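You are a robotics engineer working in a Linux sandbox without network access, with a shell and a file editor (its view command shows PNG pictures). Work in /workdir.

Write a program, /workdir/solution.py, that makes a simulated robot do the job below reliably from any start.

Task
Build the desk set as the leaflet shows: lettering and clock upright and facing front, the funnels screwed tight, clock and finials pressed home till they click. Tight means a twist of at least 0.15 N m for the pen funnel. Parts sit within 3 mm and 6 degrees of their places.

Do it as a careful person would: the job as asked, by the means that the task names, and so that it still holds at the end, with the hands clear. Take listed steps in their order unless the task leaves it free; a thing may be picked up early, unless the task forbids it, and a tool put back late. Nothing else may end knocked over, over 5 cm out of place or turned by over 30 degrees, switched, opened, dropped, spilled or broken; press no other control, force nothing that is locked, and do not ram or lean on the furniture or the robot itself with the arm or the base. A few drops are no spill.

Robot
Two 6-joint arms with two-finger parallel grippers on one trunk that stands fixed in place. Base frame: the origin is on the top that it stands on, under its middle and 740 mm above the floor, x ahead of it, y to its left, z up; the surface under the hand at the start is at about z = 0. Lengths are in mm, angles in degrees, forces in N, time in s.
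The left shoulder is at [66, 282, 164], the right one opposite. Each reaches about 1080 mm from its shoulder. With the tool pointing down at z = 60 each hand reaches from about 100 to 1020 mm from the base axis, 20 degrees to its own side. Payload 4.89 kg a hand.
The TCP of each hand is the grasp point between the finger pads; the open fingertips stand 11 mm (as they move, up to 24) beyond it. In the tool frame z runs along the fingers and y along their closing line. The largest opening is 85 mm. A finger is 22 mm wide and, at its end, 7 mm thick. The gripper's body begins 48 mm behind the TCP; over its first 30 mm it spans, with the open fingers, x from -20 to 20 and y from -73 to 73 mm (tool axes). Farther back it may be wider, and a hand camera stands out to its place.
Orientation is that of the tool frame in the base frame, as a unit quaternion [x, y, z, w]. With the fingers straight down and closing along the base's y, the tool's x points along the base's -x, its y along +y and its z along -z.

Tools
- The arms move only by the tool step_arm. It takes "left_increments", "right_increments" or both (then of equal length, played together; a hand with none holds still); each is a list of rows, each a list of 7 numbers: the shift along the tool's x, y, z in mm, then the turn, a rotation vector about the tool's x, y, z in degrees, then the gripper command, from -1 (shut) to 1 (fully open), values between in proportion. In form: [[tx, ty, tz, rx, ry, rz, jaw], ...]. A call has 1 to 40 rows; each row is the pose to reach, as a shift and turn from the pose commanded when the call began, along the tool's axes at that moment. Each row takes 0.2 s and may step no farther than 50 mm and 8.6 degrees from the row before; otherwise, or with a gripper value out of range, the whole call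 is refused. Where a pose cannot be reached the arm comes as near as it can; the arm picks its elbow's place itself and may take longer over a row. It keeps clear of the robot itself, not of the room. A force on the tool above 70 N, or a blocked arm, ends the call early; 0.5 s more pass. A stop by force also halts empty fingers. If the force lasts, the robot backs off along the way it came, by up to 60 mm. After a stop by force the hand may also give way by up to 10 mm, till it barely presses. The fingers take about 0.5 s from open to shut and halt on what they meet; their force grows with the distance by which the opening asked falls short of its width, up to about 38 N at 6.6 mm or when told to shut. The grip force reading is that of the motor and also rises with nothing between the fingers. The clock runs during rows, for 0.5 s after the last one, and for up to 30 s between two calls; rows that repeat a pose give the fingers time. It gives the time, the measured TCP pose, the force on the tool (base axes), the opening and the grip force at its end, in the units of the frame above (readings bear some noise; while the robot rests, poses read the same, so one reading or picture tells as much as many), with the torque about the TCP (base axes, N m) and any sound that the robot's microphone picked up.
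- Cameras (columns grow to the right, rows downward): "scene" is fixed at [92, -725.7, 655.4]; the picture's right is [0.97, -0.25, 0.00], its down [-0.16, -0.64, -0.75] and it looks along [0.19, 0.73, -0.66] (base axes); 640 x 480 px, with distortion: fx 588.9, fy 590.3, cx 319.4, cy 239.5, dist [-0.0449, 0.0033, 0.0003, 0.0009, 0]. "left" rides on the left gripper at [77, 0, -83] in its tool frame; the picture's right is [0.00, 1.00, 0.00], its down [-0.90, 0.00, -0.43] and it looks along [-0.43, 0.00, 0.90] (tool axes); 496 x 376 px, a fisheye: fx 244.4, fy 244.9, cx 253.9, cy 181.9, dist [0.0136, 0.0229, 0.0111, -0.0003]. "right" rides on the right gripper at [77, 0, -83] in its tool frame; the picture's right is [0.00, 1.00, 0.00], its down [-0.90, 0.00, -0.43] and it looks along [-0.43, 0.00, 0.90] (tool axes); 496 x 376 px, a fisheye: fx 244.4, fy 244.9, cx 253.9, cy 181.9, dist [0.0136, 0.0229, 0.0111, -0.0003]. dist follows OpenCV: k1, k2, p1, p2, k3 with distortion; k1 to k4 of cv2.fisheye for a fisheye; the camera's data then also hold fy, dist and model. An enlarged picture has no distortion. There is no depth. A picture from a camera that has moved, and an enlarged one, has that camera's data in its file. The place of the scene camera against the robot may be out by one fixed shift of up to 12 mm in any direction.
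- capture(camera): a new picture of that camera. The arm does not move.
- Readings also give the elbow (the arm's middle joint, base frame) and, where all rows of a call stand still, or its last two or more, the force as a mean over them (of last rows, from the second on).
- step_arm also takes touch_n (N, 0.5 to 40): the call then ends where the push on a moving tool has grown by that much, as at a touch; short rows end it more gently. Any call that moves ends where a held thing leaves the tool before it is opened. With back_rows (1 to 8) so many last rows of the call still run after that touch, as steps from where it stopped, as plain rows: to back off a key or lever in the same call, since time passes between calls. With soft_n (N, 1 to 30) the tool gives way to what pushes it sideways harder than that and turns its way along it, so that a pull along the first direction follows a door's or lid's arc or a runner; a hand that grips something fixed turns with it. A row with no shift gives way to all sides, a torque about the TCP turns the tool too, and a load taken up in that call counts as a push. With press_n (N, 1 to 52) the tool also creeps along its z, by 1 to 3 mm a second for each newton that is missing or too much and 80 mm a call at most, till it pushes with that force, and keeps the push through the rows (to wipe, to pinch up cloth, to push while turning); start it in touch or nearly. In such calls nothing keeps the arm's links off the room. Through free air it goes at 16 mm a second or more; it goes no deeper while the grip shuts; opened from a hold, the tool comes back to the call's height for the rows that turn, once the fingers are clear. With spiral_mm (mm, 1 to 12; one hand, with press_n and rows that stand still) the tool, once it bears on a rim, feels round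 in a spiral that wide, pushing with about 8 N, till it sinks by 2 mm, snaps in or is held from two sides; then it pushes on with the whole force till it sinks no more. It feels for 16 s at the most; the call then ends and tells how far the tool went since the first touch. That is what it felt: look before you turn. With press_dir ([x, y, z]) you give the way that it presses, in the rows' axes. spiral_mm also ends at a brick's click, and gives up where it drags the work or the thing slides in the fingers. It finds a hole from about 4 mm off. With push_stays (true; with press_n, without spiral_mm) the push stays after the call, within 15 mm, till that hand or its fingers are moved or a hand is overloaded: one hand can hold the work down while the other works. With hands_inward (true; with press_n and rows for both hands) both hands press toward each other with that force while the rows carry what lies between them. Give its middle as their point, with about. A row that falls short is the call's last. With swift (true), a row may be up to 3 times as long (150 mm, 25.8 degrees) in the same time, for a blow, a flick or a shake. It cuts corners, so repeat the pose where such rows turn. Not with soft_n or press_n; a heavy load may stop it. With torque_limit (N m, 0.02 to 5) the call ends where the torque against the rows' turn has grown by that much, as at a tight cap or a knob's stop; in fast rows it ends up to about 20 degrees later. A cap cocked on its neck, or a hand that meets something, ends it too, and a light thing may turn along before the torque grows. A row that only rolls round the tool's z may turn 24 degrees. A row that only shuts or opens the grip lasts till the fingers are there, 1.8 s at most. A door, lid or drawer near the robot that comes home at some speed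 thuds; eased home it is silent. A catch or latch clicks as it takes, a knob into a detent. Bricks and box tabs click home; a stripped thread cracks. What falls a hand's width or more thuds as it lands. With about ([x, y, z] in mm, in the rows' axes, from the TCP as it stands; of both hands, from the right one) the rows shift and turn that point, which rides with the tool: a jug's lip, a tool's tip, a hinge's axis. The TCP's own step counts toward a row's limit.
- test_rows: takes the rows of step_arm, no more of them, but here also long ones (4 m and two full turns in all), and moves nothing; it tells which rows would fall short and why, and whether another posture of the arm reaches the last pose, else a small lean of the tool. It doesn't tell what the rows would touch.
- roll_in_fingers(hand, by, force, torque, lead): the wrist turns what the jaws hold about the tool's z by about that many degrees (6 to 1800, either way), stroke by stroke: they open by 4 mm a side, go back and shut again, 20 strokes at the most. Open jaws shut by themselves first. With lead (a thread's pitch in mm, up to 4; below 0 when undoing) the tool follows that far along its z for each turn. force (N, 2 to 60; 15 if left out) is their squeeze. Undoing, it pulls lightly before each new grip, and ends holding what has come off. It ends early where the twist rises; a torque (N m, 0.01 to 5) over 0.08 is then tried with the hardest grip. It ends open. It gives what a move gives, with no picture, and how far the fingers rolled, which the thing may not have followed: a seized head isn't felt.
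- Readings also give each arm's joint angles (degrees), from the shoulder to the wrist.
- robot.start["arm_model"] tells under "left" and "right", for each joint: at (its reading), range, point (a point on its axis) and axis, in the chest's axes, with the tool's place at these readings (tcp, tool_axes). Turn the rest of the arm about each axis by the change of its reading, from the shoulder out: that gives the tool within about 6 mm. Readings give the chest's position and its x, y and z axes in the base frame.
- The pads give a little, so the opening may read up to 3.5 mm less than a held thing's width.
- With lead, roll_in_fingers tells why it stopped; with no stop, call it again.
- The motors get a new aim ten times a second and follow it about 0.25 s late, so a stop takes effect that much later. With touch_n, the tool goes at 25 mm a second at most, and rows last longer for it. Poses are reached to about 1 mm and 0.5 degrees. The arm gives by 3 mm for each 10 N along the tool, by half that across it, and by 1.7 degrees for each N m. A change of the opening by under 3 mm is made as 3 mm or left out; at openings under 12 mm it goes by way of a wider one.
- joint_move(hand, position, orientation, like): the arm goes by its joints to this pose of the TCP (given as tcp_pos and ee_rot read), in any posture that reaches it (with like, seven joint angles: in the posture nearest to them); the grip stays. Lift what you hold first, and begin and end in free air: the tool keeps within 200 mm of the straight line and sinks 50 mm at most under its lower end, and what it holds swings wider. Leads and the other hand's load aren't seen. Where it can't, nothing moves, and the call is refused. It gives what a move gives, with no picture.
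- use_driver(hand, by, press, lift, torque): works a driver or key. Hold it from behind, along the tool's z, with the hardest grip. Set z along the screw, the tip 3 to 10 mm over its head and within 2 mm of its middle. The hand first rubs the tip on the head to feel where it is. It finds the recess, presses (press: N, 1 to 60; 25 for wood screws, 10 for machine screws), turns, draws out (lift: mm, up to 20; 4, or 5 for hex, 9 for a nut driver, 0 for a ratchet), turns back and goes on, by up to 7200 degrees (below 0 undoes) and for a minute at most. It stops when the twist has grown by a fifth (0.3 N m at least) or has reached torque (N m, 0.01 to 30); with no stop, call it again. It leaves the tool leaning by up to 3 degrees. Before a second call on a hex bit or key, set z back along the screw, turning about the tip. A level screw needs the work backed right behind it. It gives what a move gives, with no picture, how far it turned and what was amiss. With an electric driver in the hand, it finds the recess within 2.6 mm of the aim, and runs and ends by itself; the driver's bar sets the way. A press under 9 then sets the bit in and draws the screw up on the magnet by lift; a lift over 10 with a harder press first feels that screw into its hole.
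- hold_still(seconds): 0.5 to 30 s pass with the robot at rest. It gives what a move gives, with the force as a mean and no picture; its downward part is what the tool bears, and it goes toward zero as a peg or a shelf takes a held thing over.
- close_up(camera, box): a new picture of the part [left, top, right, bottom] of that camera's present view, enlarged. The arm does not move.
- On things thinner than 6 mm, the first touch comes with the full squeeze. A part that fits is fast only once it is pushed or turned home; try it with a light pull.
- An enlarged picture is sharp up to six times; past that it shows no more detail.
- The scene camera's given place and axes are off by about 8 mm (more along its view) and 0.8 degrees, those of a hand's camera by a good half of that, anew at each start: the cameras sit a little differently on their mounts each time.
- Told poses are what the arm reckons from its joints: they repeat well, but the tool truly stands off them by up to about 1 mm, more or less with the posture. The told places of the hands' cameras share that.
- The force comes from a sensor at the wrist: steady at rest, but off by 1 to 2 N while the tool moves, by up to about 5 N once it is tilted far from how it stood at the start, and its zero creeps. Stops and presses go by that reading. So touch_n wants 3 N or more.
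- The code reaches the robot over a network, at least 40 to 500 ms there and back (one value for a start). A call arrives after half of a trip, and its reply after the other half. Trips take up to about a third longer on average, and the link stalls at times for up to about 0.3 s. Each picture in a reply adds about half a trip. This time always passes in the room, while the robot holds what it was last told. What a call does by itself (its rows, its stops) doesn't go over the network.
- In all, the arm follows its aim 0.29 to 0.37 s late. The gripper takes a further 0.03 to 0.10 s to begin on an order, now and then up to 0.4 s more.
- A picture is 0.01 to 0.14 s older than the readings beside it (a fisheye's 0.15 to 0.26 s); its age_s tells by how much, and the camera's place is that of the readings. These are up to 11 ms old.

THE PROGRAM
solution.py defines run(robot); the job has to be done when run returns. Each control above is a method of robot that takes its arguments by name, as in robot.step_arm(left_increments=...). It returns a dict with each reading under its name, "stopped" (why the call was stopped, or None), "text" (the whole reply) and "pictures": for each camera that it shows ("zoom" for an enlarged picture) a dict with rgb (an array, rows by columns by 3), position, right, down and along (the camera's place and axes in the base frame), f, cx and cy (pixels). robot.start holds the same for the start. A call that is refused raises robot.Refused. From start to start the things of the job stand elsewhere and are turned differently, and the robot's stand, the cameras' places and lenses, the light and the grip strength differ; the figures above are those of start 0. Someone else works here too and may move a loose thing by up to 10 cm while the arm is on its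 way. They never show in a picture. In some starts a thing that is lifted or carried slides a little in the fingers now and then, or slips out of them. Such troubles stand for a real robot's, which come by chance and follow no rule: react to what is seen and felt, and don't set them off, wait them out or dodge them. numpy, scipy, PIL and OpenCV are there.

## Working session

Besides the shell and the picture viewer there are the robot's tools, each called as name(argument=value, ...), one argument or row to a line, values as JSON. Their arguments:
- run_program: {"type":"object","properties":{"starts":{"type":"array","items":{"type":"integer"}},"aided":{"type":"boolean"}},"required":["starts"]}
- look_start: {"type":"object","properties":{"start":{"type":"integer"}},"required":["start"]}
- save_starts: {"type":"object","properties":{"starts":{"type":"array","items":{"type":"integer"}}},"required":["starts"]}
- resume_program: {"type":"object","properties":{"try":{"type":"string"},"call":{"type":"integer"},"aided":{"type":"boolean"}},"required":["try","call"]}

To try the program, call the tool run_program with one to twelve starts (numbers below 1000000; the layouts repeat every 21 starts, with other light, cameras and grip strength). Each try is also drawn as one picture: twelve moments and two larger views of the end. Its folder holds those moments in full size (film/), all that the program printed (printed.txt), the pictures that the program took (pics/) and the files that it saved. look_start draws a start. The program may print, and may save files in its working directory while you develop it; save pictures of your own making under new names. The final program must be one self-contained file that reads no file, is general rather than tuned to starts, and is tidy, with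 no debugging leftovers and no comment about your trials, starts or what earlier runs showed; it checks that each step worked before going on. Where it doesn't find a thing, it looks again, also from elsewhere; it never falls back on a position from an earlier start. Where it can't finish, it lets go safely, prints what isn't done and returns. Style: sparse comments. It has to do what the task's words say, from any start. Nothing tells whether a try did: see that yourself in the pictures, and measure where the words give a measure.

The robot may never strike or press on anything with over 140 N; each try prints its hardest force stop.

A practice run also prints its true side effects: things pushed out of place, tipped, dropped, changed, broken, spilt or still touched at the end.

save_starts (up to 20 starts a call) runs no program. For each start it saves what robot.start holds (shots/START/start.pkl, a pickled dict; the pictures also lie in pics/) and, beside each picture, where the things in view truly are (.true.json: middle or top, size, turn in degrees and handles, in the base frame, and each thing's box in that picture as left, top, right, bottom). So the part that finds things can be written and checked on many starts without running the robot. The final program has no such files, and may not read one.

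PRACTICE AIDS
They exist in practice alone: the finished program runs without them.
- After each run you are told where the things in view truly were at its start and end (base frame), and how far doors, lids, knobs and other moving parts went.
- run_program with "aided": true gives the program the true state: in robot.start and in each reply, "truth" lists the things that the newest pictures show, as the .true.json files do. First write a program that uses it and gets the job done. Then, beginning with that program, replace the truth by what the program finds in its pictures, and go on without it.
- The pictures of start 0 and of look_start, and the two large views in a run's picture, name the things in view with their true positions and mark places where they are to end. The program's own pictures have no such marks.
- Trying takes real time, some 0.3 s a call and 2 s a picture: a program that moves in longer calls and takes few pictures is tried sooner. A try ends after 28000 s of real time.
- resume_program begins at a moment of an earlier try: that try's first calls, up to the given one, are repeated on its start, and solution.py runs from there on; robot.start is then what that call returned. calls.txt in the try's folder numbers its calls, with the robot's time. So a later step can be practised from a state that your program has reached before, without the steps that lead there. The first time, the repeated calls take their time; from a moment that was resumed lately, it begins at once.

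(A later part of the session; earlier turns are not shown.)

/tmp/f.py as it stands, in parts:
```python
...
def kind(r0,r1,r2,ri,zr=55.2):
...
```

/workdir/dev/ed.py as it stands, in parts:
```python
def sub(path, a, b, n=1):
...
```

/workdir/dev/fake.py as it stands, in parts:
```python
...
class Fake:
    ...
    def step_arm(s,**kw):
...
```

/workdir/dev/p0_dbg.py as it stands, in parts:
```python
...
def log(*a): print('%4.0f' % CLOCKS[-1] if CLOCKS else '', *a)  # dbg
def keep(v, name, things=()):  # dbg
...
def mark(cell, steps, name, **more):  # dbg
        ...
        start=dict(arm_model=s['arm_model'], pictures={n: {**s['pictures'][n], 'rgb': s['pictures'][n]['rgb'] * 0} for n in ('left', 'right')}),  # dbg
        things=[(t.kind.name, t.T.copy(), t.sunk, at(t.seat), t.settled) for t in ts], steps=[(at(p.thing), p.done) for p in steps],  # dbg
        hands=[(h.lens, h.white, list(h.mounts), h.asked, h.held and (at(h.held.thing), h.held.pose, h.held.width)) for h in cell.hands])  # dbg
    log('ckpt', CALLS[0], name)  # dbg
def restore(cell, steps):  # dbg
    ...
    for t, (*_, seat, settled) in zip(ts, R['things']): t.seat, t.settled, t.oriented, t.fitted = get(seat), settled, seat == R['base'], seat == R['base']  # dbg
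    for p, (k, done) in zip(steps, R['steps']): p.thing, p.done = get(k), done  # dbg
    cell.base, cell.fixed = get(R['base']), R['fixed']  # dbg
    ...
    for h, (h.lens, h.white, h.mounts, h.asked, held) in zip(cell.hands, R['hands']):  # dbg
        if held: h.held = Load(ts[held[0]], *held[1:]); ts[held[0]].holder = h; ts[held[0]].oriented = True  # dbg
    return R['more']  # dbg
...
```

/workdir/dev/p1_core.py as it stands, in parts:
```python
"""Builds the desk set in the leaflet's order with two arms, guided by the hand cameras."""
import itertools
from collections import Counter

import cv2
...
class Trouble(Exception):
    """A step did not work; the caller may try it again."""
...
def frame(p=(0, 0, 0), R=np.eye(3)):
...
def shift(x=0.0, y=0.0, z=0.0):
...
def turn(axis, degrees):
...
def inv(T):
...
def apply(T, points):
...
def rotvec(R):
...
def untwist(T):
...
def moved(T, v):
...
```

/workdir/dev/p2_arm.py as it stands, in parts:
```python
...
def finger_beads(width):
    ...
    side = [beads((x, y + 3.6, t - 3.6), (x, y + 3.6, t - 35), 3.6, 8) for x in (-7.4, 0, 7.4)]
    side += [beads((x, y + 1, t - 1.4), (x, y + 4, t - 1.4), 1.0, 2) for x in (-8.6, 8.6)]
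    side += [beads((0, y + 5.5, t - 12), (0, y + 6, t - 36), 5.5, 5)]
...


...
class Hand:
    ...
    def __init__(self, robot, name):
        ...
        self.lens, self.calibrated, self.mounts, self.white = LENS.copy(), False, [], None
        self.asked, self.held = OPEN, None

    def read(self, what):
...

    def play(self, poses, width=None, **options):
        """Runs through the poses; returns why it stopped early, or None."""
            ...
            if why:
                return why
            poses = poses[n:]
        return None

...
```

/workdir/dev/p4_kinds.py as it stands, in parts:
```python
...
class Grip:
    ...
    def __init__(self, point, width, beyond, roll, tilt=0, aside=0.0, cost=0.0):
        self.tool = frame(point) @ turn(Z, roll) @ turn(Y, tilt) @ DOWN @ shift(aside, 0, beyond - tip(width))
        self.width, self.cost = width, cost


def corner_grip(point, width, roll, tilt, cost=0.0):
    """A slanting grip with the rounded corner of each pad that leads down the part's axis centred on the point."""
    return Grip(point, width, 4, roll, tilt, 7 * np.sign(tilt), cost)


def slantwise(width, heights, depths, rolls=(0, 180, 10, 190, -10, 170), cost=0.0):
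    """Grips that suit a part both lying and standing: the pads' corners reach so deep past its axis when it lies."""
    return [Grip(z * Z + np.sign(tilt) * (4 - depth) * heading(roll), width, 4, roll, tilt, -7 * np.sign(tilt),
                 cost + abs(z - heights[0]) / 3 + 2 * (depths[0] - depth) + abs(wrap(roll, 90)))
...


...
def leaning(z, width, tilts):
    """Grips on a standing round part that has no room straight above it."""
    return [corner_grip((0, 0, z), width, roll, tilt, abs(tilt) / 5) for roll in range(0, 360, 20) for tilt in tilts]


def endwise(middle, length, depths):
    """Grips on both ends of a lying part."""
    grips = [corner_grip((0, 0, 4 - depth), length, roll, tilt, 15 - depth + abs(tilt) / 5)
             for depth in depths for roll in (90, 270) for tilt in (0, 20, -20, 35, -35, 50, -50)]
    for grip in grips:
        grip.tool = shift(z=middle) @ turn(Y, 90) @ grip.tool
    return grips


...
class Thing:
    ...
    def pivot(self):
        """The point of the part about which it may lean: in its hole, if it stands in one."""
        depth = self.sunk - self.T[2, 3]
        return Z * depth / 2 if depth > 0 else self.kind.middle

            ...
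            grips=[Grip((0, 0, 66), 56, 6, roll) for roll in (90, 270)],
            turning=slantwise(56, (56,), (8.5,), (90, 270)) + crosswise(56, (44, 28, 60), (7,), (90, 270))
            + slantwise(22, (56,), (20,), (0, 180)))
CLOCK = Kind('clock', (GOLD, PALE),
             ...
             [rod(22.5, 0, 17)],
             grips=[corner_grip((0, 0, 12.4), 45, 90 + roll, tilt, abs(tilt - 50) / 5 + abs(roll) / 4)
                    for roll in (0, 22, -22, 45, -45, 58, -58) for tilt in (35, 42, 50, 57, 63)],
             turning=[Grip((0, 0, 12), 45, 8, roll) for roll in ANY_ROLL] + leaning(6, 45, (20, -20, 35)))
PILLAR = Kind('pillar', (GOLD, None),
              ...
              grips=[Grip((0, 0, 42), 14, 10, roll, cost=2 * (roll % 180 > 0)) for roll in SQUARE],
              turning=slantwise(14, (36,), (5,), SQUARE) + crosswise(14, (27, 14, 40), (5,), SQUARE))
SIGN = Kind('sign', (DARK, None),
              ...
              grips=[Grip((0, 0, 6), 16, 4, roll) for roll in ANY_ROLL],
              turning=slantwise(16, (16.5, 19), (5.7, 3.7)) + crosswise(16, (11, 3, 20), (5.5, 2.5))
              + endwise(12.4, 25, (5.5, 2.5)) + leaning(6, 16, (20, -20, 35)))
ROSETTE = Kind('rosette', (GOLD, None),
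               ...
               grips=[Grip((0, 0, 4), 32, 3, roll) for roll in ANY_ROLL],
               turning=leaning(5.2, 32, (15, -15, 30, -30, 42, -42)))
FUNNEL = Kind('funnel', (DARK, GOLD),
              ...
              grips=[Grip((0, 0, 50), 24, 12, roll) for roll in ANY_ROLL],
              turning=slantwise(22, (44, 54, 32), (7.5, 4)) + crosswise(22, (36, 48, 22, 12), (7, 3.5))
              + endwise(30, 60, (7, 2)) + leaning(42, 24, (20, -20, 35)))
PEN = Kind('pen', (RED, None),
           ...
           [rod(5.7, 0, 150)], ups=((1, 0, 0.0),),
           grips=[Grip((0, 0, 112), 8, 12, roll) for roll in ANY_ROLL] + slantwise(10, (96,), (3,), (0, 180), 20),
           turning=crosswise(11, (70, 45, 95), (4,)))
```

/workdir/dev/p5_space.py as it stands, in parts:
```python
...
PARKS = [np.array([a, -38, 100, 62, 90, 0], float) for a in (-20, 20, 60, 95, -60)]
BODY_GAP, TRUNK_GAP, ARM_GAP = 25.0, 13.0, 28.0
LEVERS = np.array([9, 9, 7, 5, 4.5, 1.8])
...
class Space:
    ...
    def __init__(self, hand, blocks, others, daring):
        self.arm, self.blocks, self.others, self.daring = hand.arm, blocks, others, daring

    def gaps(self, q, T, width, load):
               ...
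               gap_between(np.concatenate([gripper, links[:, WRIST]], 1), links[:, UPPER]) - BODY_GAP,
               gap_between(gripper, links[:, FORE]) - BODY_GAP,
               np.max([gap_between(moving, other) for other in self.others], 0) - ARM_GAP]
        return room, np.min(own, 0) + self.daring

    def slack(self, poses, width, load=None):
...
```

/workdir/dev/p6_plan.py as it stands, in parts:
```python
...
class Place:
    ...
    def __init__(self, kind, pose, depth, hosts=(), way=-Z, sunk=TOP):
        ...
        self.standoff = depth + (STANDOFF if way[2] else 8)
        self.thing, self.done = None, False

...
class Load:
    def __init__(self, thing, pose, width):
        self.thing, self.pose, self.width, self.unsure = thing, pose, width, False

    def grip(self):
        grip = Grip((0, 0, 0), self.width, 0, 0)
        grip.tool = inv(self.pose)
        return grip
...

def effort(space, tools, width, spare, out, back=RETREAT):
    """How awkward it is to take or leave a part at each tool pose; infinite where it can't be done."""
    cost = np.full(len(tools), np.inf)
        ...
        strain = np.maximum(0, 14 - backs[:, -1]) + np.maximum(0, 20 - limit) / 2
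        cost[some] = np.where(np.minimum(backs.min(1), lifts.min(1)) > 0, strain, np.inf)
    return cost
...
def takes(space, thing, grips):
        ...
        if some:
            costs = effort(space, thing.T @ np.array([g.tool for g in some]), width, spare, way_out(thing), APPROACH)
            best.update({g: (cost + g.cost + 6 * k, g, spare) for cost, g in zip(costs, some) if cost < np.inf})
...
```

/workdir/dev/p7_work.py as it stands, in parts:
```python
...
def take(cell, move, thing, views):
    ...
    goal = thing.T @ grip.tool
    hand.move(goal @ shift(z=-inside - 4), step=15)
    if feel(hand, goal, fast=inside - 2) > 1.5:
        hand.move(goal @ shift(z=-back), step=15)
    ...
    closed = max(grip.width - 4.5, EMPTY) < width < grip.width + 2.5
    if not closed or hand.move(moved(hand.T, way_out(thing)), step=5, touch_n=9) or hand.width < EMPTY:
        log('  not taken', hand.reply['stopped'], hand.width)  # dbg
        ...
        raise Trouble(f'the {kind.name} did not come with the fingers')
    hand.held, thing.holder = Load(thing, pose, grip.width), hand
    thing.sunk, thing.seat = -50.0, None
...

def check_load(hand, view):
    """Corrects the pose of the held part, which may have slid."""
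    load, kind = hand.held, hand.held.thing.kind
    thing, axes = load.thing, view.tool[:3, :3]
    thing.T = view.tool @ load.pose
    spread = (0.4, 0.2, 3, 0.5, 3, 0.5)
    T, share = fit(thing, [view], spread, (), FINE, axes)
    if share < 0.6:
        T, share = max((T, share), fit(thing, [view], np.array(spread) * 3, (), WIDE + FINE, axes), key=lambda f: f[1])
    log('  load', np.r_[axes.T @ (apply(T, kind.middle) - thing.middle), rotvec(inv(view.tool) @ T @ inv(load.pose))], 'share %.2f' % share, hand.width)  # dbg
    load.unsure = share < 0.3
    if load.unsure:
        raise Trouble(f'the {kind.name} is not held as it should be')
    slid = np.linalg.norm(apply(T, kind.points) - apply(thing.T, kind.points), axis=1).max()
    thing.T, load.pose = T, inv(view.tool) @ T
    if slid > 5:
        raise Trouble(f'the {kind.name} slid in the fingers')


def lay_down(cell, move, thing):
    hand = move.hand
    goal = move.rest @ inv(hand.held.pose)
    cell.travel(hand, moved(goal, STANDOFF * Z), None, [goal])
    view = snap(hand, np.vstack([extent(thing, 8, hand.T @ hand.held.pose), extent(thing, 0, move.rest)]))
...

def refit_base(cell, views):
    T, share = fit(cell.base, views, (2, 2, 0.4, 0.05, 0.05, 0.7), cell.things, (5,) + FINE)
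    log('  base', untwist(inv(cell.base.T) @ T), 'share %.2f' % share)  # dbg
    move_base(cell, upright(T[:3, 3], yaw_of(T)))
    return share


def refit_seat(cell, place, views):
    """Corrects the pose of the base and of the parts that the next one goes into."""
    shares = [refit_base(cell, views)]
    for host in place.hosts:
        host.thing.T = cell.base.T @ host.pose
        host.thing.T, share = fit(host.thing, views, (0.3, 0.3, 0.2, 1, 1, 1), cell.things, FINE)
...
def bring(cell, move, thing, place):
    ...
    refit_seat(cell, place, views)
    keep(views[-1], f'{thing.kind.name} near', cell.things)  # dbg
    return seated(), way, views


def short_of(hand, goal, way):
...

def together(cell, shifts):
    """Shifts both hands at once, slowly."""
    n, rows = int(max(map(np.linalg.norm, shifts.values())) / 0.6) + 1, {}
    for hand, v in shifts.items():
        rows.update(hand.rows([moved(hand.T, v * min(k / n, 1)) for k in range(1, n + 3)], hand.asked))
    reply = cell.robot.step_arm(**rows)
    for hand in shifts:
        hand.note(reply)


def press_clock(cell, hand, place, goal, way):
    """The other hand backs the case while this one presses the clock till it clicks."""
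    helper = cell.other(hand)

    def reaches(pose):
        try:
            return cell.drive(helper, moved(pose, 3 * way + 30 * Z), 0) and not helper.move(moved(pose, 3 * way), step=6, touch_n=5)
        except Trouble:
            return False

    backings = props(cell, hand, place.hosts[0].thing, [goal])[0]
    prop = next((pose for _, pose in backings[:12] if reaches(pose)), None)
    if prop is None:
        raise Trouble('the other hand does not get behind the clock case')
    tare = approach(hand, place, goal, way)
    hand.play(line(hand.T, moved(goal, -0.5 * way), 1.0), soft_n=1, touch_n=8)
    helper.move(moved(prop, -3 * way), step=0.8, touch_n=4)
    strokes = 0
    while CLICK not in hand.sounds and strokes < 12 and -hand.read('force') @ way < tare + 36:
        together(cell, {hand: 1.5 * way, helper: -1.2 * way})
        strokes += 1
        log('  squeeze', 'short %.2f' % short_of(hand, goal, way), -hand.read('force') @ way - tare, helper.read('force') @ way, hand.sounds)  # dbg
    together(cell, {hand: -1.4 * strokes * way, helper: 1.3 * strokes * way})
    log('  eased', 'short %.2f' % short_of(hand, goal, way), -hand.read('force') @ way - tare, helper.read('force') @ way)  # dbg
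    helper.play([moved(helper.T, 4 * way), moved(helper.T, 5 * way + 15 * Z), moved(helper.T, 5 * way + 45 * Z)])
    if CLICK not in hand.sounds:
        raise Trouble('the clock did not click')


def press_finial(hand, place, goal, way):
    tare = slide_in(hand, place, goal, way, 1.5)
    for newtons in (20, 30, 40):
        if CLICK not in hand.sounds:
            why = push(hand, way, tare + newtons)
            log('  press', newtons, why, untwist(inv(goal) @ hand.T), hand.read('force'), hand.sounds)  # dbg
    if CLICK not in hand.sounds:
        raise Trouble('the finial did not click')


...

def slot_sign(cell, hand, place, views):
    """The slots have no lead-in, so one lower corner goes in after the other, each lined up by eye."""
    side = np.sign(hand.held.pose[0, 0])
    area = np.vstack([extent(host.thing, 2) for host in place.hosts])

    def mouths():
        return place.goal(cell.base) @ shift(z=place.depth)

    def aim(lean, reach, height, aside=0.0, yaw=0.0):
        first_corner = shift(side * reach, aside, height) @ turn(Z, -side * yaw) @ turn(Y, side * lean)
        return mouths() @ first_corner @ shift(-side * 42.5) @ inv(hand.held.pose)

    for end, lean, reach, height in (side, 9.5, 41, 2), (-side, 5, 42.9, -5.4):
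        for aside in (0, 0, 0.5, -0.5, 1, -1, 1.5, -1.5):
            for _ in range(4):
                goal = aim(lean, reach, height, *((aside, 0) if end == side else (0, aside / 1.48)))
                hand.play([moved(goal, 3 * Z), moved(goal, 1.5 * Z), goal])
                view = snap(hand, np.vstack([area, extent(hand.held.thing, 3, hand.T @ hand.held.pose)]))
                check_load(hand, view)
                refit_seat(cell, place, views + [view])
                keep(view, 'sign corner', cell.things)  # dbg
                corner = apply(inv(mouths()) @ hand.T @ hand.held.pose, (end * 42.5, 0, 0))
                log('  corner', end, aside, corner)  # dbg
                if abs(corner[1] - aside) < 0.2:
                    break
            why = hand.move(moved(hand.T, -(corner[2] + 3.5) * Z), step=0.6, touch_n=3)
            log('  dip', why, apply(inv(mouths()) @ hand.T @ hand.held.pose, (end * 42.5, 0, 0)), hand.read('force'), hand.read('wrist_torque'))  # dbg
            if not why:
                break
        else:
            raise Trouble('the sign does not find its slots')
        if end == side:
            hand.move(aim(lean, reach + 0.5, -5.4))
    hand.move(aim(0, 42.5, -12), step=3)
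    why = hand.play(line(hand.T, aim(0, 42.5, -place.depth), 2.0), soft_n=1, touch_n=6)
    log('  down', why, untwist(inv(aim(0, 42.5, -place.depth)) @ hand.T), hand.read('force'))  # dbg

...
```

```bash
cd /workdir
cat dev/ed.py; cat > /tmp/e1.py <<'E'
from ed import sub
# sharp pad corners
sub('p2_arm.py', "side += [beads((x, y + 1, t - 1.4), (x, y + 4, t - 1.4), 1.0, 2) for x in (-8.6, 8.6)]",
    "side += [beads((x, y + 0.6, t - 0.6), (x, y + 4.4, t - 0.6), 0.6, 2) for x in (-10.5, 10.5)]")
sub('p4_kinds.py', """        self.width, self.cost = width, cost


def corner_grip(point, width, roll, tilt, cost=0.0):
    \"\"\"A slanting grip with the rounded corner of each pad that leads down the part's axis centred on the point.\"\"\"
    return Grip(point, width, 4, roll, tilt, 7 * np.sign(tilt), cost)
""", """        self.point, self.width, self.cost = np.array(point, float), width, cost


def corner_grip(z, width, roll, tilt, cost=0.0):
    \"\"\"A slanting grip whose pads reach down the part's axis to this height with a corner.\"\"\"
    return Grip(z * Z, width, 0, roll, tilt, 11 * np.sign(tilt), cost)


def placed(T, grips):
    for grip in grips:
        grip.tool, grip.point = T @ grip.tool, apply(T, grip.point)
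    return grips


def upended(height, grips):
    return placed(shift(z=height) @ turn(Y, 180), grips)
""")
sub('p4_kinds.py', "Grip(z * Z + np.sign(tilt) * (4 - depth) * heading(roll), width, 4, roll, tilt, -7 * np.sign(tilt),",
    "Grip(z * Z - np.sign(tilt) * depth * heading(roll), width, 0, roll, tilt, -11 * np.sign(tilt),")
sub('p4_kinds.py', "return [corner_grip((0, 0, z), width, roll, tilt, abs(tilt) / 5) for", "return [corner_grip(z, width, roll, tilt, abs(tilt) / 5) for")
sub('p4_kinds.py', """    grips = [corner_grip((0, 0, 4 - depth), length, roll, tilt, 15 - depth + abs(tilt) / 5)
             for depth in depths for roll in (90, 270) for tilt in (0, 20, -20, 35, -35, 50, -50)]
    for grip in grips:
        grip.tool = shift(z=middle) @ turn(Y, 90) @ grip.tool
    return grips
""", """    return placed(shift(z=middle) @ turn(Y, 90),
                  [corner_grip(-depth, length, roll, tilt, 15 - depth + abs(tilt) / 5)
                   for depth in depths for roll in (90, 270) for tilt in (0, 20, -20, 35, -35, 50, -50)])
""")
sub('p4_kinds.py', """            turning=slantwise(56, (56,), (8.5,), (90, 270)) + crosswise(56, (44, 28, 60), (7,), (90, 270))
            + slantwise(22, (56,), (20,), (0, 180)))""",
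"""            turning=slantwise(56, (56,), (9.8,), (90, 270)) + upended(88, slantwise(56, (56,), (9.8,), (90, 270)))
            + crosswise(56, (44, 28, 60), (7,), (90, 270)) + slantwise(22, (56,), (21,), (0, 180)))""")
sub('p4_kinds.py', "corner_grip((0, 0, 12.4), 45, 90 + roll", "corner_grip(8.8, 45, 90 + roll")
sub('p4_kinds.py', "leaning(6, 45, (20, -20, 35)))", "leaning(2, 45, (20, -20, 35)))")
sub('p4_kinds.py', "slantwise(14, (36,), (5,), SQUARE)", "slantwise(14, (36,), (6,), SQUARE)")
sub('p4_kinds.py', "slantwise(16, (16.5, 19), (5.7, 3.7))", "slantwise(16, (16.5, 19), (6.6, 5))")
sub('p4_kinds.py', "endwise(12.4, 25, (5.5, 2.5)) + leaning(6, 16, (20, -20, 35))", "endwise(12.4, 25, (6, 3)) + leaning(1, 16, (20, -20, 35))")
sub('p4_kinds.py', "leaning(5.2, 32,", "leaning(0.7, 32,")
sub('p4_kinds.py', "slantwise(22, (44, 54, 32), (7.5, 4))", "slantwise(22, (44, 54, 32), (9, 5.5))")
sub('p4_kinds.py', "endwise(30, 60, (7, 2)) + leaning(42, 24,", "endwise(30, 60, (7.5, 3)) + leaning(37, 24,")
sub('p4_kinds.py', "slantwise(10, (96,), (3,), (0, 180), 20)", "slantwise(10, (96,), (4.2,), (0, 180), 20)")
sub('p4_kinds.py', '''        """The point of the part about which it may lean: in its hole, if it stands in one."""
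        depth''', '''        """The point about which the part may lean: between the pads, or in the hole that it stands in."""
        if self.holder:
            return self.holder.held.point
        depth''')
sub('p6_plan.py', """    def __init__(self, thing, pose, width):
        self.thing, self.pose, self.width, self.unsure = thing, pose, width, False

    def grip(self):
        grip = Grip((0, 0, 0), self.width, 0, 0)
""", """    def __init__(self, thing, pose, width, point):
        self.thing, self.pose, self.width, self.point, self.unsure = thing, pose, width, point, False

    def grip(self):
        grip = Grip(self.point, self.width, 0, 0)
""")
sub('p0_dbg.py', "h.held.pose, h.held.width))", "h.held.pose, h.held.width, h.held.point))")
sub('p0_dbg.py', "Load(ts[held[0]], *held[1:]);", "Load(ts[held[0]], *(tuple(held[1:]) + (ts[held[0]].kind.grips[0].point,))[:3]);")
sub('p0_dbg.py', "steps=[(at(p.thing), p.done) for p in steps]", "steps=[(at(p.thing), 0) for p in steps]")
sub('p0_dbg.py', "p.thing, p.done = get(k), done", "p.thing = get(k)")
sub('p6_plan.py', "self.thing, self.done = None, False", "self.thing = None")
sub('p7_work.py', "Load(thing, pose, grip.width), hand", "Load(thing, pose, grip.width, grip.point), hand")

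# refusals
sub('p1_core.py', "import itertools\n", "import itertools\nimport re\n")
sub('p2_arm.py', "self.asked, self.held = OPEN, None\n", "self.asked, self.held, self.refused = OPEN, None, []\n")
sub('p2_arm.py', """    def play(self, poses, width=None, **options):""", """    def balks(self, reply, poses):
        \"\"\"Whether the reply tells of a pose that the arm can't take; its posture is avoided from then on.\"\"\"
        words = next((v for k, v in reply.items() if 'out of reach' in k or 'fall short' in k), None)
        if words:
            q = self.arm.joints(poses[int(re.search(r'\\d+', words)[0]) - 1])
            self.refused += [q] * bool(np.isfinite(q).all())
            log('    balks', self.name, q.round(1).tolist(), words[:90])  # dbg
        return bool(words)

    def reaches(self, *poses):
        poses = [P for A, B in zip([self.T, *poses], poses) for P in line(A, B, 15.0)]
        return not self.balks(self.robot.test_rows(**self.rows(poses, self.asked)), poses)

    def play(self, poses, width=None, **options):""")
sub('p2_arm.py', """            if why:
                return why
            poses = poses[n:]""", """            if self.balks(self.reply, poses) or why:
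                return why
            poses = poses[n:]""")
sub('p5_space.py', "self.arm, self.blocks, self.others, self.daring = hand.arm, blocks, others, daring",
    "self.arm, self.refused, self.blocks, self.others, self.daring = hand.arm, hand.refused, blocks, others, daring")
sub('p5_space.py', "               gap_between(gripper, links[:, FORE]) - BODY_GAP,\n",
    "               gap_between(np.concatenate([gripper, links[:, -3:]], 1), links[:, FORE]) - FOREARM_GAP,\n")
sub('p5_space.py', "        return room, np.min(own, 0) + self.daring\n",
    "        shunned = [np.linalg.norm((q - posture) * LEVERS, axis=1) - 20 for posture in self.refused]\n"
    "        return room, np.min([np.min(own, 0) + self.daring, *shunned], 0)\n")
sub('p5_space.py', "BODY_GAP, TRUNK_GAP, ARM_GAP = 25.0, 13.0, 28.0", "BODY_GAP, FOREARM_GAP, TRUNK_GAP, ARM_GAP = 25.0, 32.0, 13.0, 28.0")

# ways out
sub('p6_plan.py', '''def effort(space, tools, width, spare, out, back=RETREAT):
    """How awkward it is to take or leave a part at each tool pose; infinite where it can't be done."""''',
'''def effort(space, tools, width, spare, out, back=RETREAT, loose=False):
    """How awkward it is to take or leave a part at each tool pose; infinite where it can't be done.

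    The part goes in or out by the shift out. A loose one may also come back the way the hand went.
    """''')
sub('p6_plan.py', "np.where(np.minimum(backs.min(1), lifts.min(1)) > 0, strain, np.inf)",
    "np.where(backs.min(1) > 0, strain + np.where(lifts.min(1) > 0, 0, 8 if loose else np.inf), np.inf)")
sub('p6_plan.py', "width, spare, way_out(thing), APPROACH)", "width, spare, way_out(thing), APPROACH, thing.sunk < 0)")
sub('p7_work.py', """    hand.move(goal @ shift(z=-inside - 4), step=15)
""", """    out = way_out(thing)
    if thing.sunk < 0 and cell.space(hand, [thing]).slack(shifted(goal[None], np.outer((0.5, 1), out)), grip.width).min() < 2:
        out = 3 * Z - np.linalg.norm(out) * goal[:3, 2]
    if not hand.reaches(goal, moved(goal, out)):
        raise Trouble(f'the {hand.name} arm can\\'t take the {kind.name} that way')
    hand.move(goal @ shift(z=-inside - 4), step=15)
""")
sub('p7_work.py', "hand.move(moved(hand.T, way_out(thing)), step=5, touch_n=9)", "hand.move(moved(hand.T, out), step=5, touch_n=9)")
E
./py /tmp/e1.py; sed -n 1,400p dev/p4_tfind.py
```

```text
def sub(path, a, b, n=1):
    path='/workdir/dev/'+path if not path.startswith('/') else path
    s=open(path).read(); assert a in s, (path,a); open(path,'w').write(s.replace(a,b) if n==0 else s.replace(a,b,n))


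# ---------------------------------------------------------------- finding things

CELL, MARGIN = 4.0, 50
PLAN = np.stack(np.meshgrid(np.arange(-56, 700, CELL), np.arange(-720, 720, CELL), [0.0], indexing='ij'), -1)[:, :, 0]
LEVEL = (8, 8, 1, 0.3, 0.3, 6)
WIDE = (14, 10, 7, 5, 3, 2, 1.5)


def from_above(views, layer, z):
    """The mean over all views of one of their layers, laid out on the plan at height z."""
    total, seen = np.zeros((2,) + PLAN.shape[:2], np.float32)
    for view in views:
        uv = np.float32(view.project(PLAN + z * Z))
        weight = cv2.remap(np.float32(view.fingers == 0), uv, None, cv2.INTER_NEAREST)
        total += weight * cv2.remap(np.float32(layer(view)), uv, None, cv2.INTER_LINEAR)
        seen += weight
    return total / np.maximum(seen, 1)


def oblongs(plan, half_x, half_y, count):
    """The places and turns at which the plan holds an oblong of this size, best first."""
    steps = np.arange(-36, 37) * CELL
    around = np.stack(np.meshgrid(steps, steps, [0.0], indexing='ij'), -1)[:, :, 0]
    scores = []
    for yaw in range(0, 180, 5):
        out = (np.abs(apply(turn(Z, -yaw), around)[..., :2]) - (half_x, half_y)).max(-1)
        inside, border = out < 0, (out > 2) & (out < 16)
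        scores.append(cv2.filter2D(plan, -1, np.float32(inside / inside.sum() - border / border.sum()), borderType=cv2.BORDER_CONSTANT))
    yaws, best, found = 5 * np.argmax(scores, 0), np.max(scores, 0) / 255, []
    for _ in range(count):
        at = np.unravel_index(best.argmax(), best.shape)
        found.append((float(best[at]), upright(PLAN[at], yaws[at])))
        best[(np.abs(apply(inv(found[-1][1]), PLAN)[..., :2]) < (half_x + 45, half_y + 45)).all(-1)] = -1
    return found


def best_views(views, point, count):
    def worth(view):
        return view.scale(point) * unit(view.camera[:3, 3] - point)[2] * (0.2 + view.shows(point, 60))

    return sorted([v for v in views if v.shows(point, 8)], key=worth)[-count:]


def agreement(thing, views, scenes=None):
    """The mean cover in the views that show the thing, without the worst third."""
    scores = [cover(v, thing, thing.T, scenes and scenes[v]) for v in best_views(views, thing.middle, 6)]
    scores = sorted(s for s in scores if s is not None)
    return float(np.mean(scores[len(scores) // 3:])) * (1 if len(scores) > 1 or len(views) < 2 else 0.75) if scores else 0.0


def laid_on(thing, views, spread=LEVEL, reaches=WIDE, others=()):
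    """Fits the thing to survey views; returns the share of its edges that were found."""
    chosen = best_views(views, thing.middle, 4)
    if not chosen:
        return 0.0
    thing.T, share = fit(thing, chosen, spread, others, reaches, loose=1.0)
    if thing.kind.fixture:
        thing.T = upright(thing.T[:3, 3] * [1, 1, 0], yaw_of(thing.T))
    return share


def find_base(views, known):
    """The base's pose; a base that is known already is not taken to have been turned round."""
    score, T = oblongs(from_above(views, lambda v: v.mask(GREEN), 18), 120, 58, 1)[0]
    if score < (0.15 if known else 0.3):
        return None
    ways = [Thing(BASE, T @ turn(Z, a)) for a in (0, 180)]
    if known:
        ways = [max(ways, key=lambda way: way.T[:3, 0] @ known.T[:3, 0]), Thing(BASE, known.T)]
    shares = [laid_on(base, views) for base in ways]
    marks = [fit(Thing(SOCKETS, b.T), best_views(views, b.middle, 4), LEVEL, reaches=(6, 4, 3, 2, 1), loose=3)[1] for b in ways]
    return ways[int(np.argmax(np.add(marks, shares)))].T


def find_leaflet(views, base):
    plan = from_above(views, lambda v: v.mask(GREEN), 42)
    plan[(np.abs(apply(inv(base.T), PLAN)[..., :2]) < (150, 90)).all(-1)] = 0
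    best = 0.35, None
    for _, T in oblongs(plan, 69, 17, 3):
        T = T @ turn(Z, 180 * (T[:3, 1] @ T[:3, 3] < 0))
        leaflet = Thing(LEAFLET, T @ frame(-LEAFLET.middle * [1, 1, 0]))
        best = max(best, (laid_on(leaflet, views) * min(1, 2 * agreement(leaflet, views)), leaflet), key=lambda b: b[0])
    return best[1]


def rack_load(rack, views):
    """The parts that stand in the rack's holes, each with its score."""
    homes = [(PILLAR, (x, -75, 22)) for x in (-28, 28)] + [(PEN, (x, 75, 6)) for x in (-28, 28)]
    load = [Thing(kind, rack.T @ frame(at), RACK_TOP, rack) for kind, at in homes]
    for thing in load:
        lean = 3 if thing.kind is PEN else 0.3
        laid_on(thing, views, (5, 5, 0.3, lean, lean, 0.3), WIDE[1:])
    return [(agreement(thing, views), thing) for thing in load]


def find_stands(views, known):
    """The rack with its load, the board and the neighbours' racks: all are slate blocks of much the same size."""
    def as_before(kind, T):
        return sum(t.T[:3, 0] @ T[:3, 0] for t in known if t.kind is kind and np.linalg.norm((t.T - T)[:3, 3]) < 115)

    racks, boards, found = [], [], []
    for score, T in oblongs(from_above(views, lambda v: v.mask(SLATE), 24), 55, 100, 6):
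        if score > 0.27 and np.linalg.norm(T[:3, 3]) > 90:
            rack, board = Thing(RACK, T), Thing(BOARD, T)
            laid_on(rack, views)
            boards.append((laid_on(board, views) * score + abs(as_before(BOARD, T)) / 2, T, board))
            for way in (Thing(RACK, rack.T @ turn(Z, a)) for a in (0, 180)):
                load = rack_load(way, views)
                parts = [Thing(SIGN, way.T @ shift(z=24), RACK_TOP, way)] + [thing for seen, thing in load if seen > 0.3]
                racks.append((np.mean([seen for seen, _ in load]) + as_before(RACK, way.T) / 2, T, way, *parts))
    for options in racks, boards:
        worth, T, *things = max(options, key=lambda option: option[0], default=(0, None))
        if worth > 0.3:
            found += things
            boards[:] = [option for option in boards if option[1] is not T]
    return found + [Thing(NEXT_DOOR, shift(*T[:2, 3]) @ np.diag([1, np.sign(T[1, 3]), 1, 1])) for _, T, _ in boards]


def support(things, point):
    """The height of what lies under a point, and the fixture that it belongs to."""
    for thing in things:
        if thing.kind in (BASE, RACK, BOARD):
            T, half = thing.blocks()[0]
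            if np.all(np.abs(apply(inv(T), point)[:2]) < half[:2] + 2):
                return 2 * half[2], thing
    return 0.0, None


def guesses_at(kind, view, uv, things):
    """Ways in which a thing of this kind may rest so that its middle shows at this pixel."""
    for level in (0.0, BOARD_TOP, TOP, RACK_TOP):
        for rest in kind.rests:
            middle = view.on_level(uv, level + apply(rest, kind.middle)[2])
            if any(support(things, middle + reach * heading(a))[0] == level for reach, a in ((0, 0), *zip([18] * 4, (0, 90, 180, 270)))):
                spun = kind.round and abs(rest[2, 2]) > 0.99
                for yaw in (0,) if spun else range(0, 180 if kind is CASE else 360, 20 if kind.radius < 30 else 12):
                    yield upright(np.r_[middle[:2], level], yaw) @ rest


def centred(view, like, thing, T, scene):
    """Slides the pose level to where it covers its colour best; returns the cover and the pose."""
    found = stencil(view, thing, T, scene)
    if found is None:
        return 0.0, T
    middle = apply(T, thing.kind.middle)
    reach = int(min(min(thing.kind.radius, 20) * 0.6 * view.scale(middle), MARGIN))
    window = tuple(slice(side.start + MARGIN - reach, side.stop + MARGIN + reach) for side in found[0])
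    _, score, _, best = cv2.minMaxLoc(cv2.matchTemplate(like[window], found[1], cv2.TM_CCORR))
    return score, moved(T, view.on_level(view.project(middle) + best - reach, middle[2]) - middle)


def barred(things, point):
    """Whether no part of the set can be at this point."""
    blocks = [b for t in things if t.kind in (LEAFLET, NEXT_DOOR) for b in t.blocks()] + TRUNK
    inside = np.all((point > PLAN[0, 0] - 10)[:2] & (point < PLAN[-1, -1])[:2])
    behind = any(abs(x) < 235 and y > -98 for x, y, _ in (apply(inv(t.T), point) for t in things if t.kind is LEAFLET))
    return behind or not inside or block_gap(blocks, np.r_[point, 0.0][None]) < 2


def candidates(kind, views, things):
    """Things of this kind that the views may show besides the known ones, each with its score."""
    sockets = [Thing(SOCKETS, t.T) for t in things if t.kind is BASE]
    scenes = {view: backdrop(view, None, things + sockets) for view in views}
    likes = {view: view.mask(kind.colours[0]) * (scenes[view][1] == 0) for view in views}
    size = np.prod(np.sort(kind.high - kind.low)[1:])
    patches = []
    for view in views:
        like = cv2.morphologyEx(np.uint8(likes[view] > 110), cv2.MORPH_CLOSE, np.ones((3, 3)))
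        _, _, stats, centres = cv2.connectedComponentsWithStats(like)
        for (*_, area), uv in zip(stats[1:], centres[1:]):
            point, steep = view.on_level(uv, 15), -view.rays(uv)[2]
            if steep > 0.5 and 0.08 < area / view.scale(point) ** 2 / size < 3 and not barred(things, point):
                patches.append((steep * view.scale(point) * (0.3 + view.shows(point, 30)), view, uv))
    found, probe = [], Thing(kind, np.eye(4))
    for _, view, uv in sorted(patches, key=lambda p: -p[0]):
        if sum(np.linalg.norm(view.project(t.middle) - uv) < 0.4 * kind.radius * view.scale(t.middle) for _, t in found) > 2:
            continue
        like = np.pad(np.float32(likes[view]), MARGIN)
        tried = sorted((centred(view, like, probe, T, scenes[view]) for T in guesses_at(kind, view, uv, things)), key=lambda g: -g[0])
        scored = [(agreement(t, views, scenes), t) for t in (Thing(kind, T) for score, T in tried[:8] if score > 0.3)]
        for score, thing in sorted(scored, key=lambda s: -s[0])[:2]:
            if score > 0.2:
                flat = np.abs(thing.T[2, :3]).max() > 0.9999
                share = laid_on(thing, views, (4, 4, 1, 1, 1, 10) if flat else (4, 4, 3, 8, 8, 10), (4, 3, 2, 1.5, 1), things)
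                found.append((agreement(thing, views, scenes) * (0.5 + 0.5 * share), thing))
    return found


def find_parts(wanted, views, things, mirages):
    """Finds as many of the wanted kinds (a list, with repeats) as the views show; finds that proved false rank last."""
    wanted, found = list(wanted), []
    scored = [c for kind in dict.fromkeys(wanted) for c in candidates(kind, views, things)]

    def doubts(thing):
        return sum(old.kind is thing.kind and np.linalg.norm(old.middle - thing.middle) < 15 for old in mirages)

    for score, thing in sorted(scored, key=lambda c: doubts(c[1]) - c[0]):
        taken = block_gap([b for t in found for b in t.blocks()], np.r_[thing.middle, 0.0][None]) < 3
        if score > 0.3 + 0.15 * doubts(thing) and thing.kind in wanted and not taken and not barred(things, thing.middle):
            thing.seat = support(things, thing.middle)[1]
            wanted.remove(thing.kind)
            found.append(thing)
    return found


def settle(thing, things):
    """Sets a pose that is nearly a plain rest exactly so; of a lying round thing it turns the x axis upward."""
    kind, middle = thing.kind, thing.middle
    R = thing.T[:3, :3]
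    if kind.round and abs(R[2, 2]) < 0.95:
        y = unit(np.cross(R[:, 2], Z))
        R = np.c_[np.cross(y, R[:, 2]), y, R[:, 2]]
    thing.T = frame(middle - R @ kind.middle, R)
    level = support(things, middle)[0]
    for rest, twin in itertools.product(kind.rests[:3 if kind is CASE else 2 - (kind is ROSETTE)], kind.twins):
        up = R @ (rest @ twin)[2, :3]
        height = level + apply(rest, kind.middle)[2]
        if angle_between(up, Z) < 5 and abs(middle[2] - height) < 2.5:
            R = turn(unit(np.cross(up, Z)), angle_between(up, Z))[:3, :3] @ R
            thing.T = frame(np.r_[middle[:2], height] - R @ kind.middle, R)
            return True
    return False


def orient_board(things):
    """The board's short pegs are at the finials' end."""
    for board in [t for t in things if t.kind is BOARD]:
        ends = [apply(inv(board.T), t.middle)[1] * (1 if t.kind is FUNNEL else -1) for t in things
                if t.kind in (FINIAL, FUNNEL) and support(things, t.middle)[1] is board]
        board.T = board.T @ turn(Z, 180 * (sum(ends) < 0))
```

```bash
cd /workdir && cat > /tmp/e2.py <<'E'
from ed import sub
import re
sub('p6_plan.py', "APPROACH, thing.sunk < 0)", "APPROACH, not thing.seat)")
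sub('p7_work.py', "if thing.sunk < 0 and cell.space(hand, [thing])", "if not thing.seat and cell.space(hand, [thing])")
P='/workdir/dev/p7_work.py'
def replace_def(name, text):
    s=open(P).read()
    m=re.search(r'^def %s\(.*?(?=^def |^# ---|\Z)' % name, s, re.S|re.M); assert m, name
    open(P,'w').write(s[:m.start()]+text.strip('\n')+'\n\n\n'+s[m.end():])

replace_def('check_load', '''
def check_load(hand, view):
    """Corrects the pose of the held part, which may have slid or swung between the pads."""
    load, kind = hand.held, hand.held.thing.kind
    thing, axes, before = load.thing, view.tool[:3, :3], view.tool @ load.pose
    pads = frame(apply(before, load.point))

    def found(swing, scope, reaches):
        thing.T = pads @ turn(axes[:, 1], swing) @ inv(pads) @ before
        T, share = fit(thing, [view], scope * np.array((0.4, 0.2, 3, 0.5, 3, 0.5)), (), reaches, axes)
        return share - abs(swing) / 1500, np.linalg.norm(apply(T, kind.points) - apply(before, kind.points), axis=1).max(), T

    share, slid, T = found(0, 1, FINE)
    if share < 0.6 or slid > 2.5:
        swings = (0, 0, 15, -15) if kind is SIGN else (0, 20, -20, 45, -45, 90, -90, 135, -135)
        share, slid, T = max([(share + 0.03, slid, T)] + [found(a, 3, WIDE + FINE) for a in swings], key=lambda f: f[0])
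    log('  load', np.r_[axes.T @ (apply(T, load.point) - pads[:3, 3]), rotvec(inv(view.tool) @ T @ inv(load.pose))], 'share %.2f' % share, hand.width)  # dbg
    load.unsure = share < 0.3
    thing.T = before if load.unsure else T
    load.pose = inv(view.tool) @ thing.T
    if load.unsure or slid > 5:
        raise Trouble(f'the {kind.name} slid in the fingers')
''')
sub('p7_work.py', "(0, 0, 15, -15)", "(0, 15, -15)")

replace_def('refit_base', '''
def refit_base(cell, views):
    """Corrects the base's pose by the last of the views; the earlier ones move with it."""
    scope = 1 if len(views) == 1 else 0.4
    T, share = fit(cell.base, views[-1:], (2 * scope, 2 * scope, 0.4, 0.05, 0.05, 0.7 * scope), cell.things, (5,) + FINE)
    log('  base', untwist(inv(cell.base.T) @ T), 'share %.2f' % share)  # dbg
    T = upright(T[:3, 3], yaw_of(T))
    for view in views[:-1]:
        view.tool = T @ inv(cell.base.T) @ view.tool
    move_base(cell, T)
    return share
''')

sub('p7_work.py', """    keep(views[-1], f'{thing.kind.name} near', cell.things)  # dbg
    return""", """    keep(views[-1], f'{thing.kind.name} near', cell.things)  # dbg
    if not hand.reaches(moved(seated(), 2 * way)):
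        raise Trouble(f'the {hand.name} arm can\\'t fit the {thing.kind.name} that way')
    return""")

replace_def('together', '''
def together(cell, shifts):
    """Shifts both hands at once, slowly; returns whether both got there."""
    n, rows = int(max(map(np.linalg.norm, shifts.values())) / 0.6) + 1, {}
    for hand, v in shifts.items():
        rows.update(hand.rows([moved(hand.T, v * min(k / n, 1)) for k in range(1, n + 3)], hand.asked))
    reply = cell.robot.step_arm(**rows)
    return not any([hand.note(reply) for hand in shifts])
''')

replace_def('press_clock', '''
def press_clock(cell, hand, place, goal, way):
    """The other hand backs the case while this one presses the clock till it clicks."""
    helper, known = cell.other(hand), len(hand.refused)

    def backs(pose):
        try:
            return cell.drive(helper, moved(pose, 3 * way + 30 * Z), 0) and not helper.move(moved(pose, 3 * way), step=6, touch_n=5) \\
                and helper.reaches(moved(pose, -3 * way)) and hand.reaches(moved(goal, 5 * way))
        except Trouble:
            return False

    prop = next((pose for _, pose in props(cell, hand, place.hosts[0].thing, [goal])[0][:12] if backs(pose)), None)
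    del hand.refused[known:]
    try:
        if prop is None:
            raise Trouble('the other hand does not get behind the clock case')
        tare = approach(hand, place, goal, way)
        hand.play(line(hand.T, moved(goal, -0.5 * way), 1.0), soft_n=1, touch_n=8)
        log('  entered', 'short %.2f' % short_of(hand, goal, way), -hand.read('force') @ way - tare)  # dbg
        if short_of(hand, goal, way) > 3.5:
            raise Trouble('the clock does not go in')
        helper.move(moved(prop, -3 * way), step=0.8, touch_n=4)
        strokes = 0
        while CLICK not in hand.sounds and strokes < 12 and -hand.read('force') @ way < tare + 36:
            strokes += 1
            if not together(cell, {hand: 1.5 * way, helper: -1.2 * way}) or short_of(hand, goal, way) > 5:
                break
            log('  squeeze', 'short %.2f' % short_of(hand, goal, way), -hand.read('force') @ way - tare, helper.read('force') @ way, hand.sounds)  # dbg
        while (pushes := np.array([-hand.read('force') @ way - tare, helper.read('force') @ way])).min() > 4.5 and strokes:
            strokes -= 1
            together(cell, {hand: -0.3 * pushes.min() * way, helper: 0.3 * pushes.min() * way})
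            log('  eased', 'short %.2f' % short_of(hand, goal, way), -hand.read('force') @ way - tare, helper.read('force') @ way)  # dbg
    finally:
        helper.play([moved(helper.T, 4 * way), moved(helper.T, 5 * way + 15 * Z), moved(helper.T, 5 * way + 45 * Z)])
    if CLICK not in hand.sounds:
        raise Trouble('the clock did not click')
''')
sub('p7_work.py', "for newtons in (20, 30, 40):", "for newtons in (20, 30):")

replace_def('slot_sign', '''
def slot_sign(cell, hand, place, views):
    """The slots have no lead-in, so the corner under the camera goes in first, then the other, each lined up by eye."""
    load = hand.held
    side = int(np.sign(load.pose[0, 0]))
    area = np.vstack([extent(host.thing, 2) for host in place.hosts])
    offsets = [inv(cell.base.T) @ host.thing.T for host in place.hosts]

    def mouths(end):
        """The frame between the slots' mouths, as far from this end's pillar as it should be."""
        middle = place.goal(cell.base) @ shift(z=place.depth)
        mouth = apply(inv(middle) @ cell.base.T @ offsets[end > 0], (5, 0, 52))
        return middle @ shift(mouth[0] - end * 41)

    def aim(end, reach, height, lean, aside=0.0):
        """The tool pose that puts this end's lower corner there; only that end moves aside."""
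        corner = shift(end * reach, aside, height) @ turn(Z, end * aside / 1.48) @ turn(Y, side * lean)
        return mouths(end) @ corner @ shift(-end * 42.5) @ inv(load.pose)

    def look(end):
        view = snap(hand, np.vstack([area, extent(load.thing, 3, hand.T @ load.pose)]))
        if end == side:
            check_load(hand, view)
        refit_seat(cell, place, views + [view])
        keep(view, 'sign corner', cell.things)  # dbg
        corner = apply(inv(mouths(end)) @ hand.T @ load.pose, (end * 42.5, 0, 0))
        log('  corner', end, corner)  # dbg
        return corner

    def dip(end, reach, lean, lean_below):
        for aside in (0, 0.5, -0.5, 1, -1, 1.5, -1.5):
            for _ in range(3):
                hand.play([aim(end, reach, 5, lean + lean_above, aside), aim(end, reach, 2.2, lean, aside)])
                if abs(look(end)[1] - aside) < 0.2:
                    break
''')
E
echo
```

```text
(no output)
```

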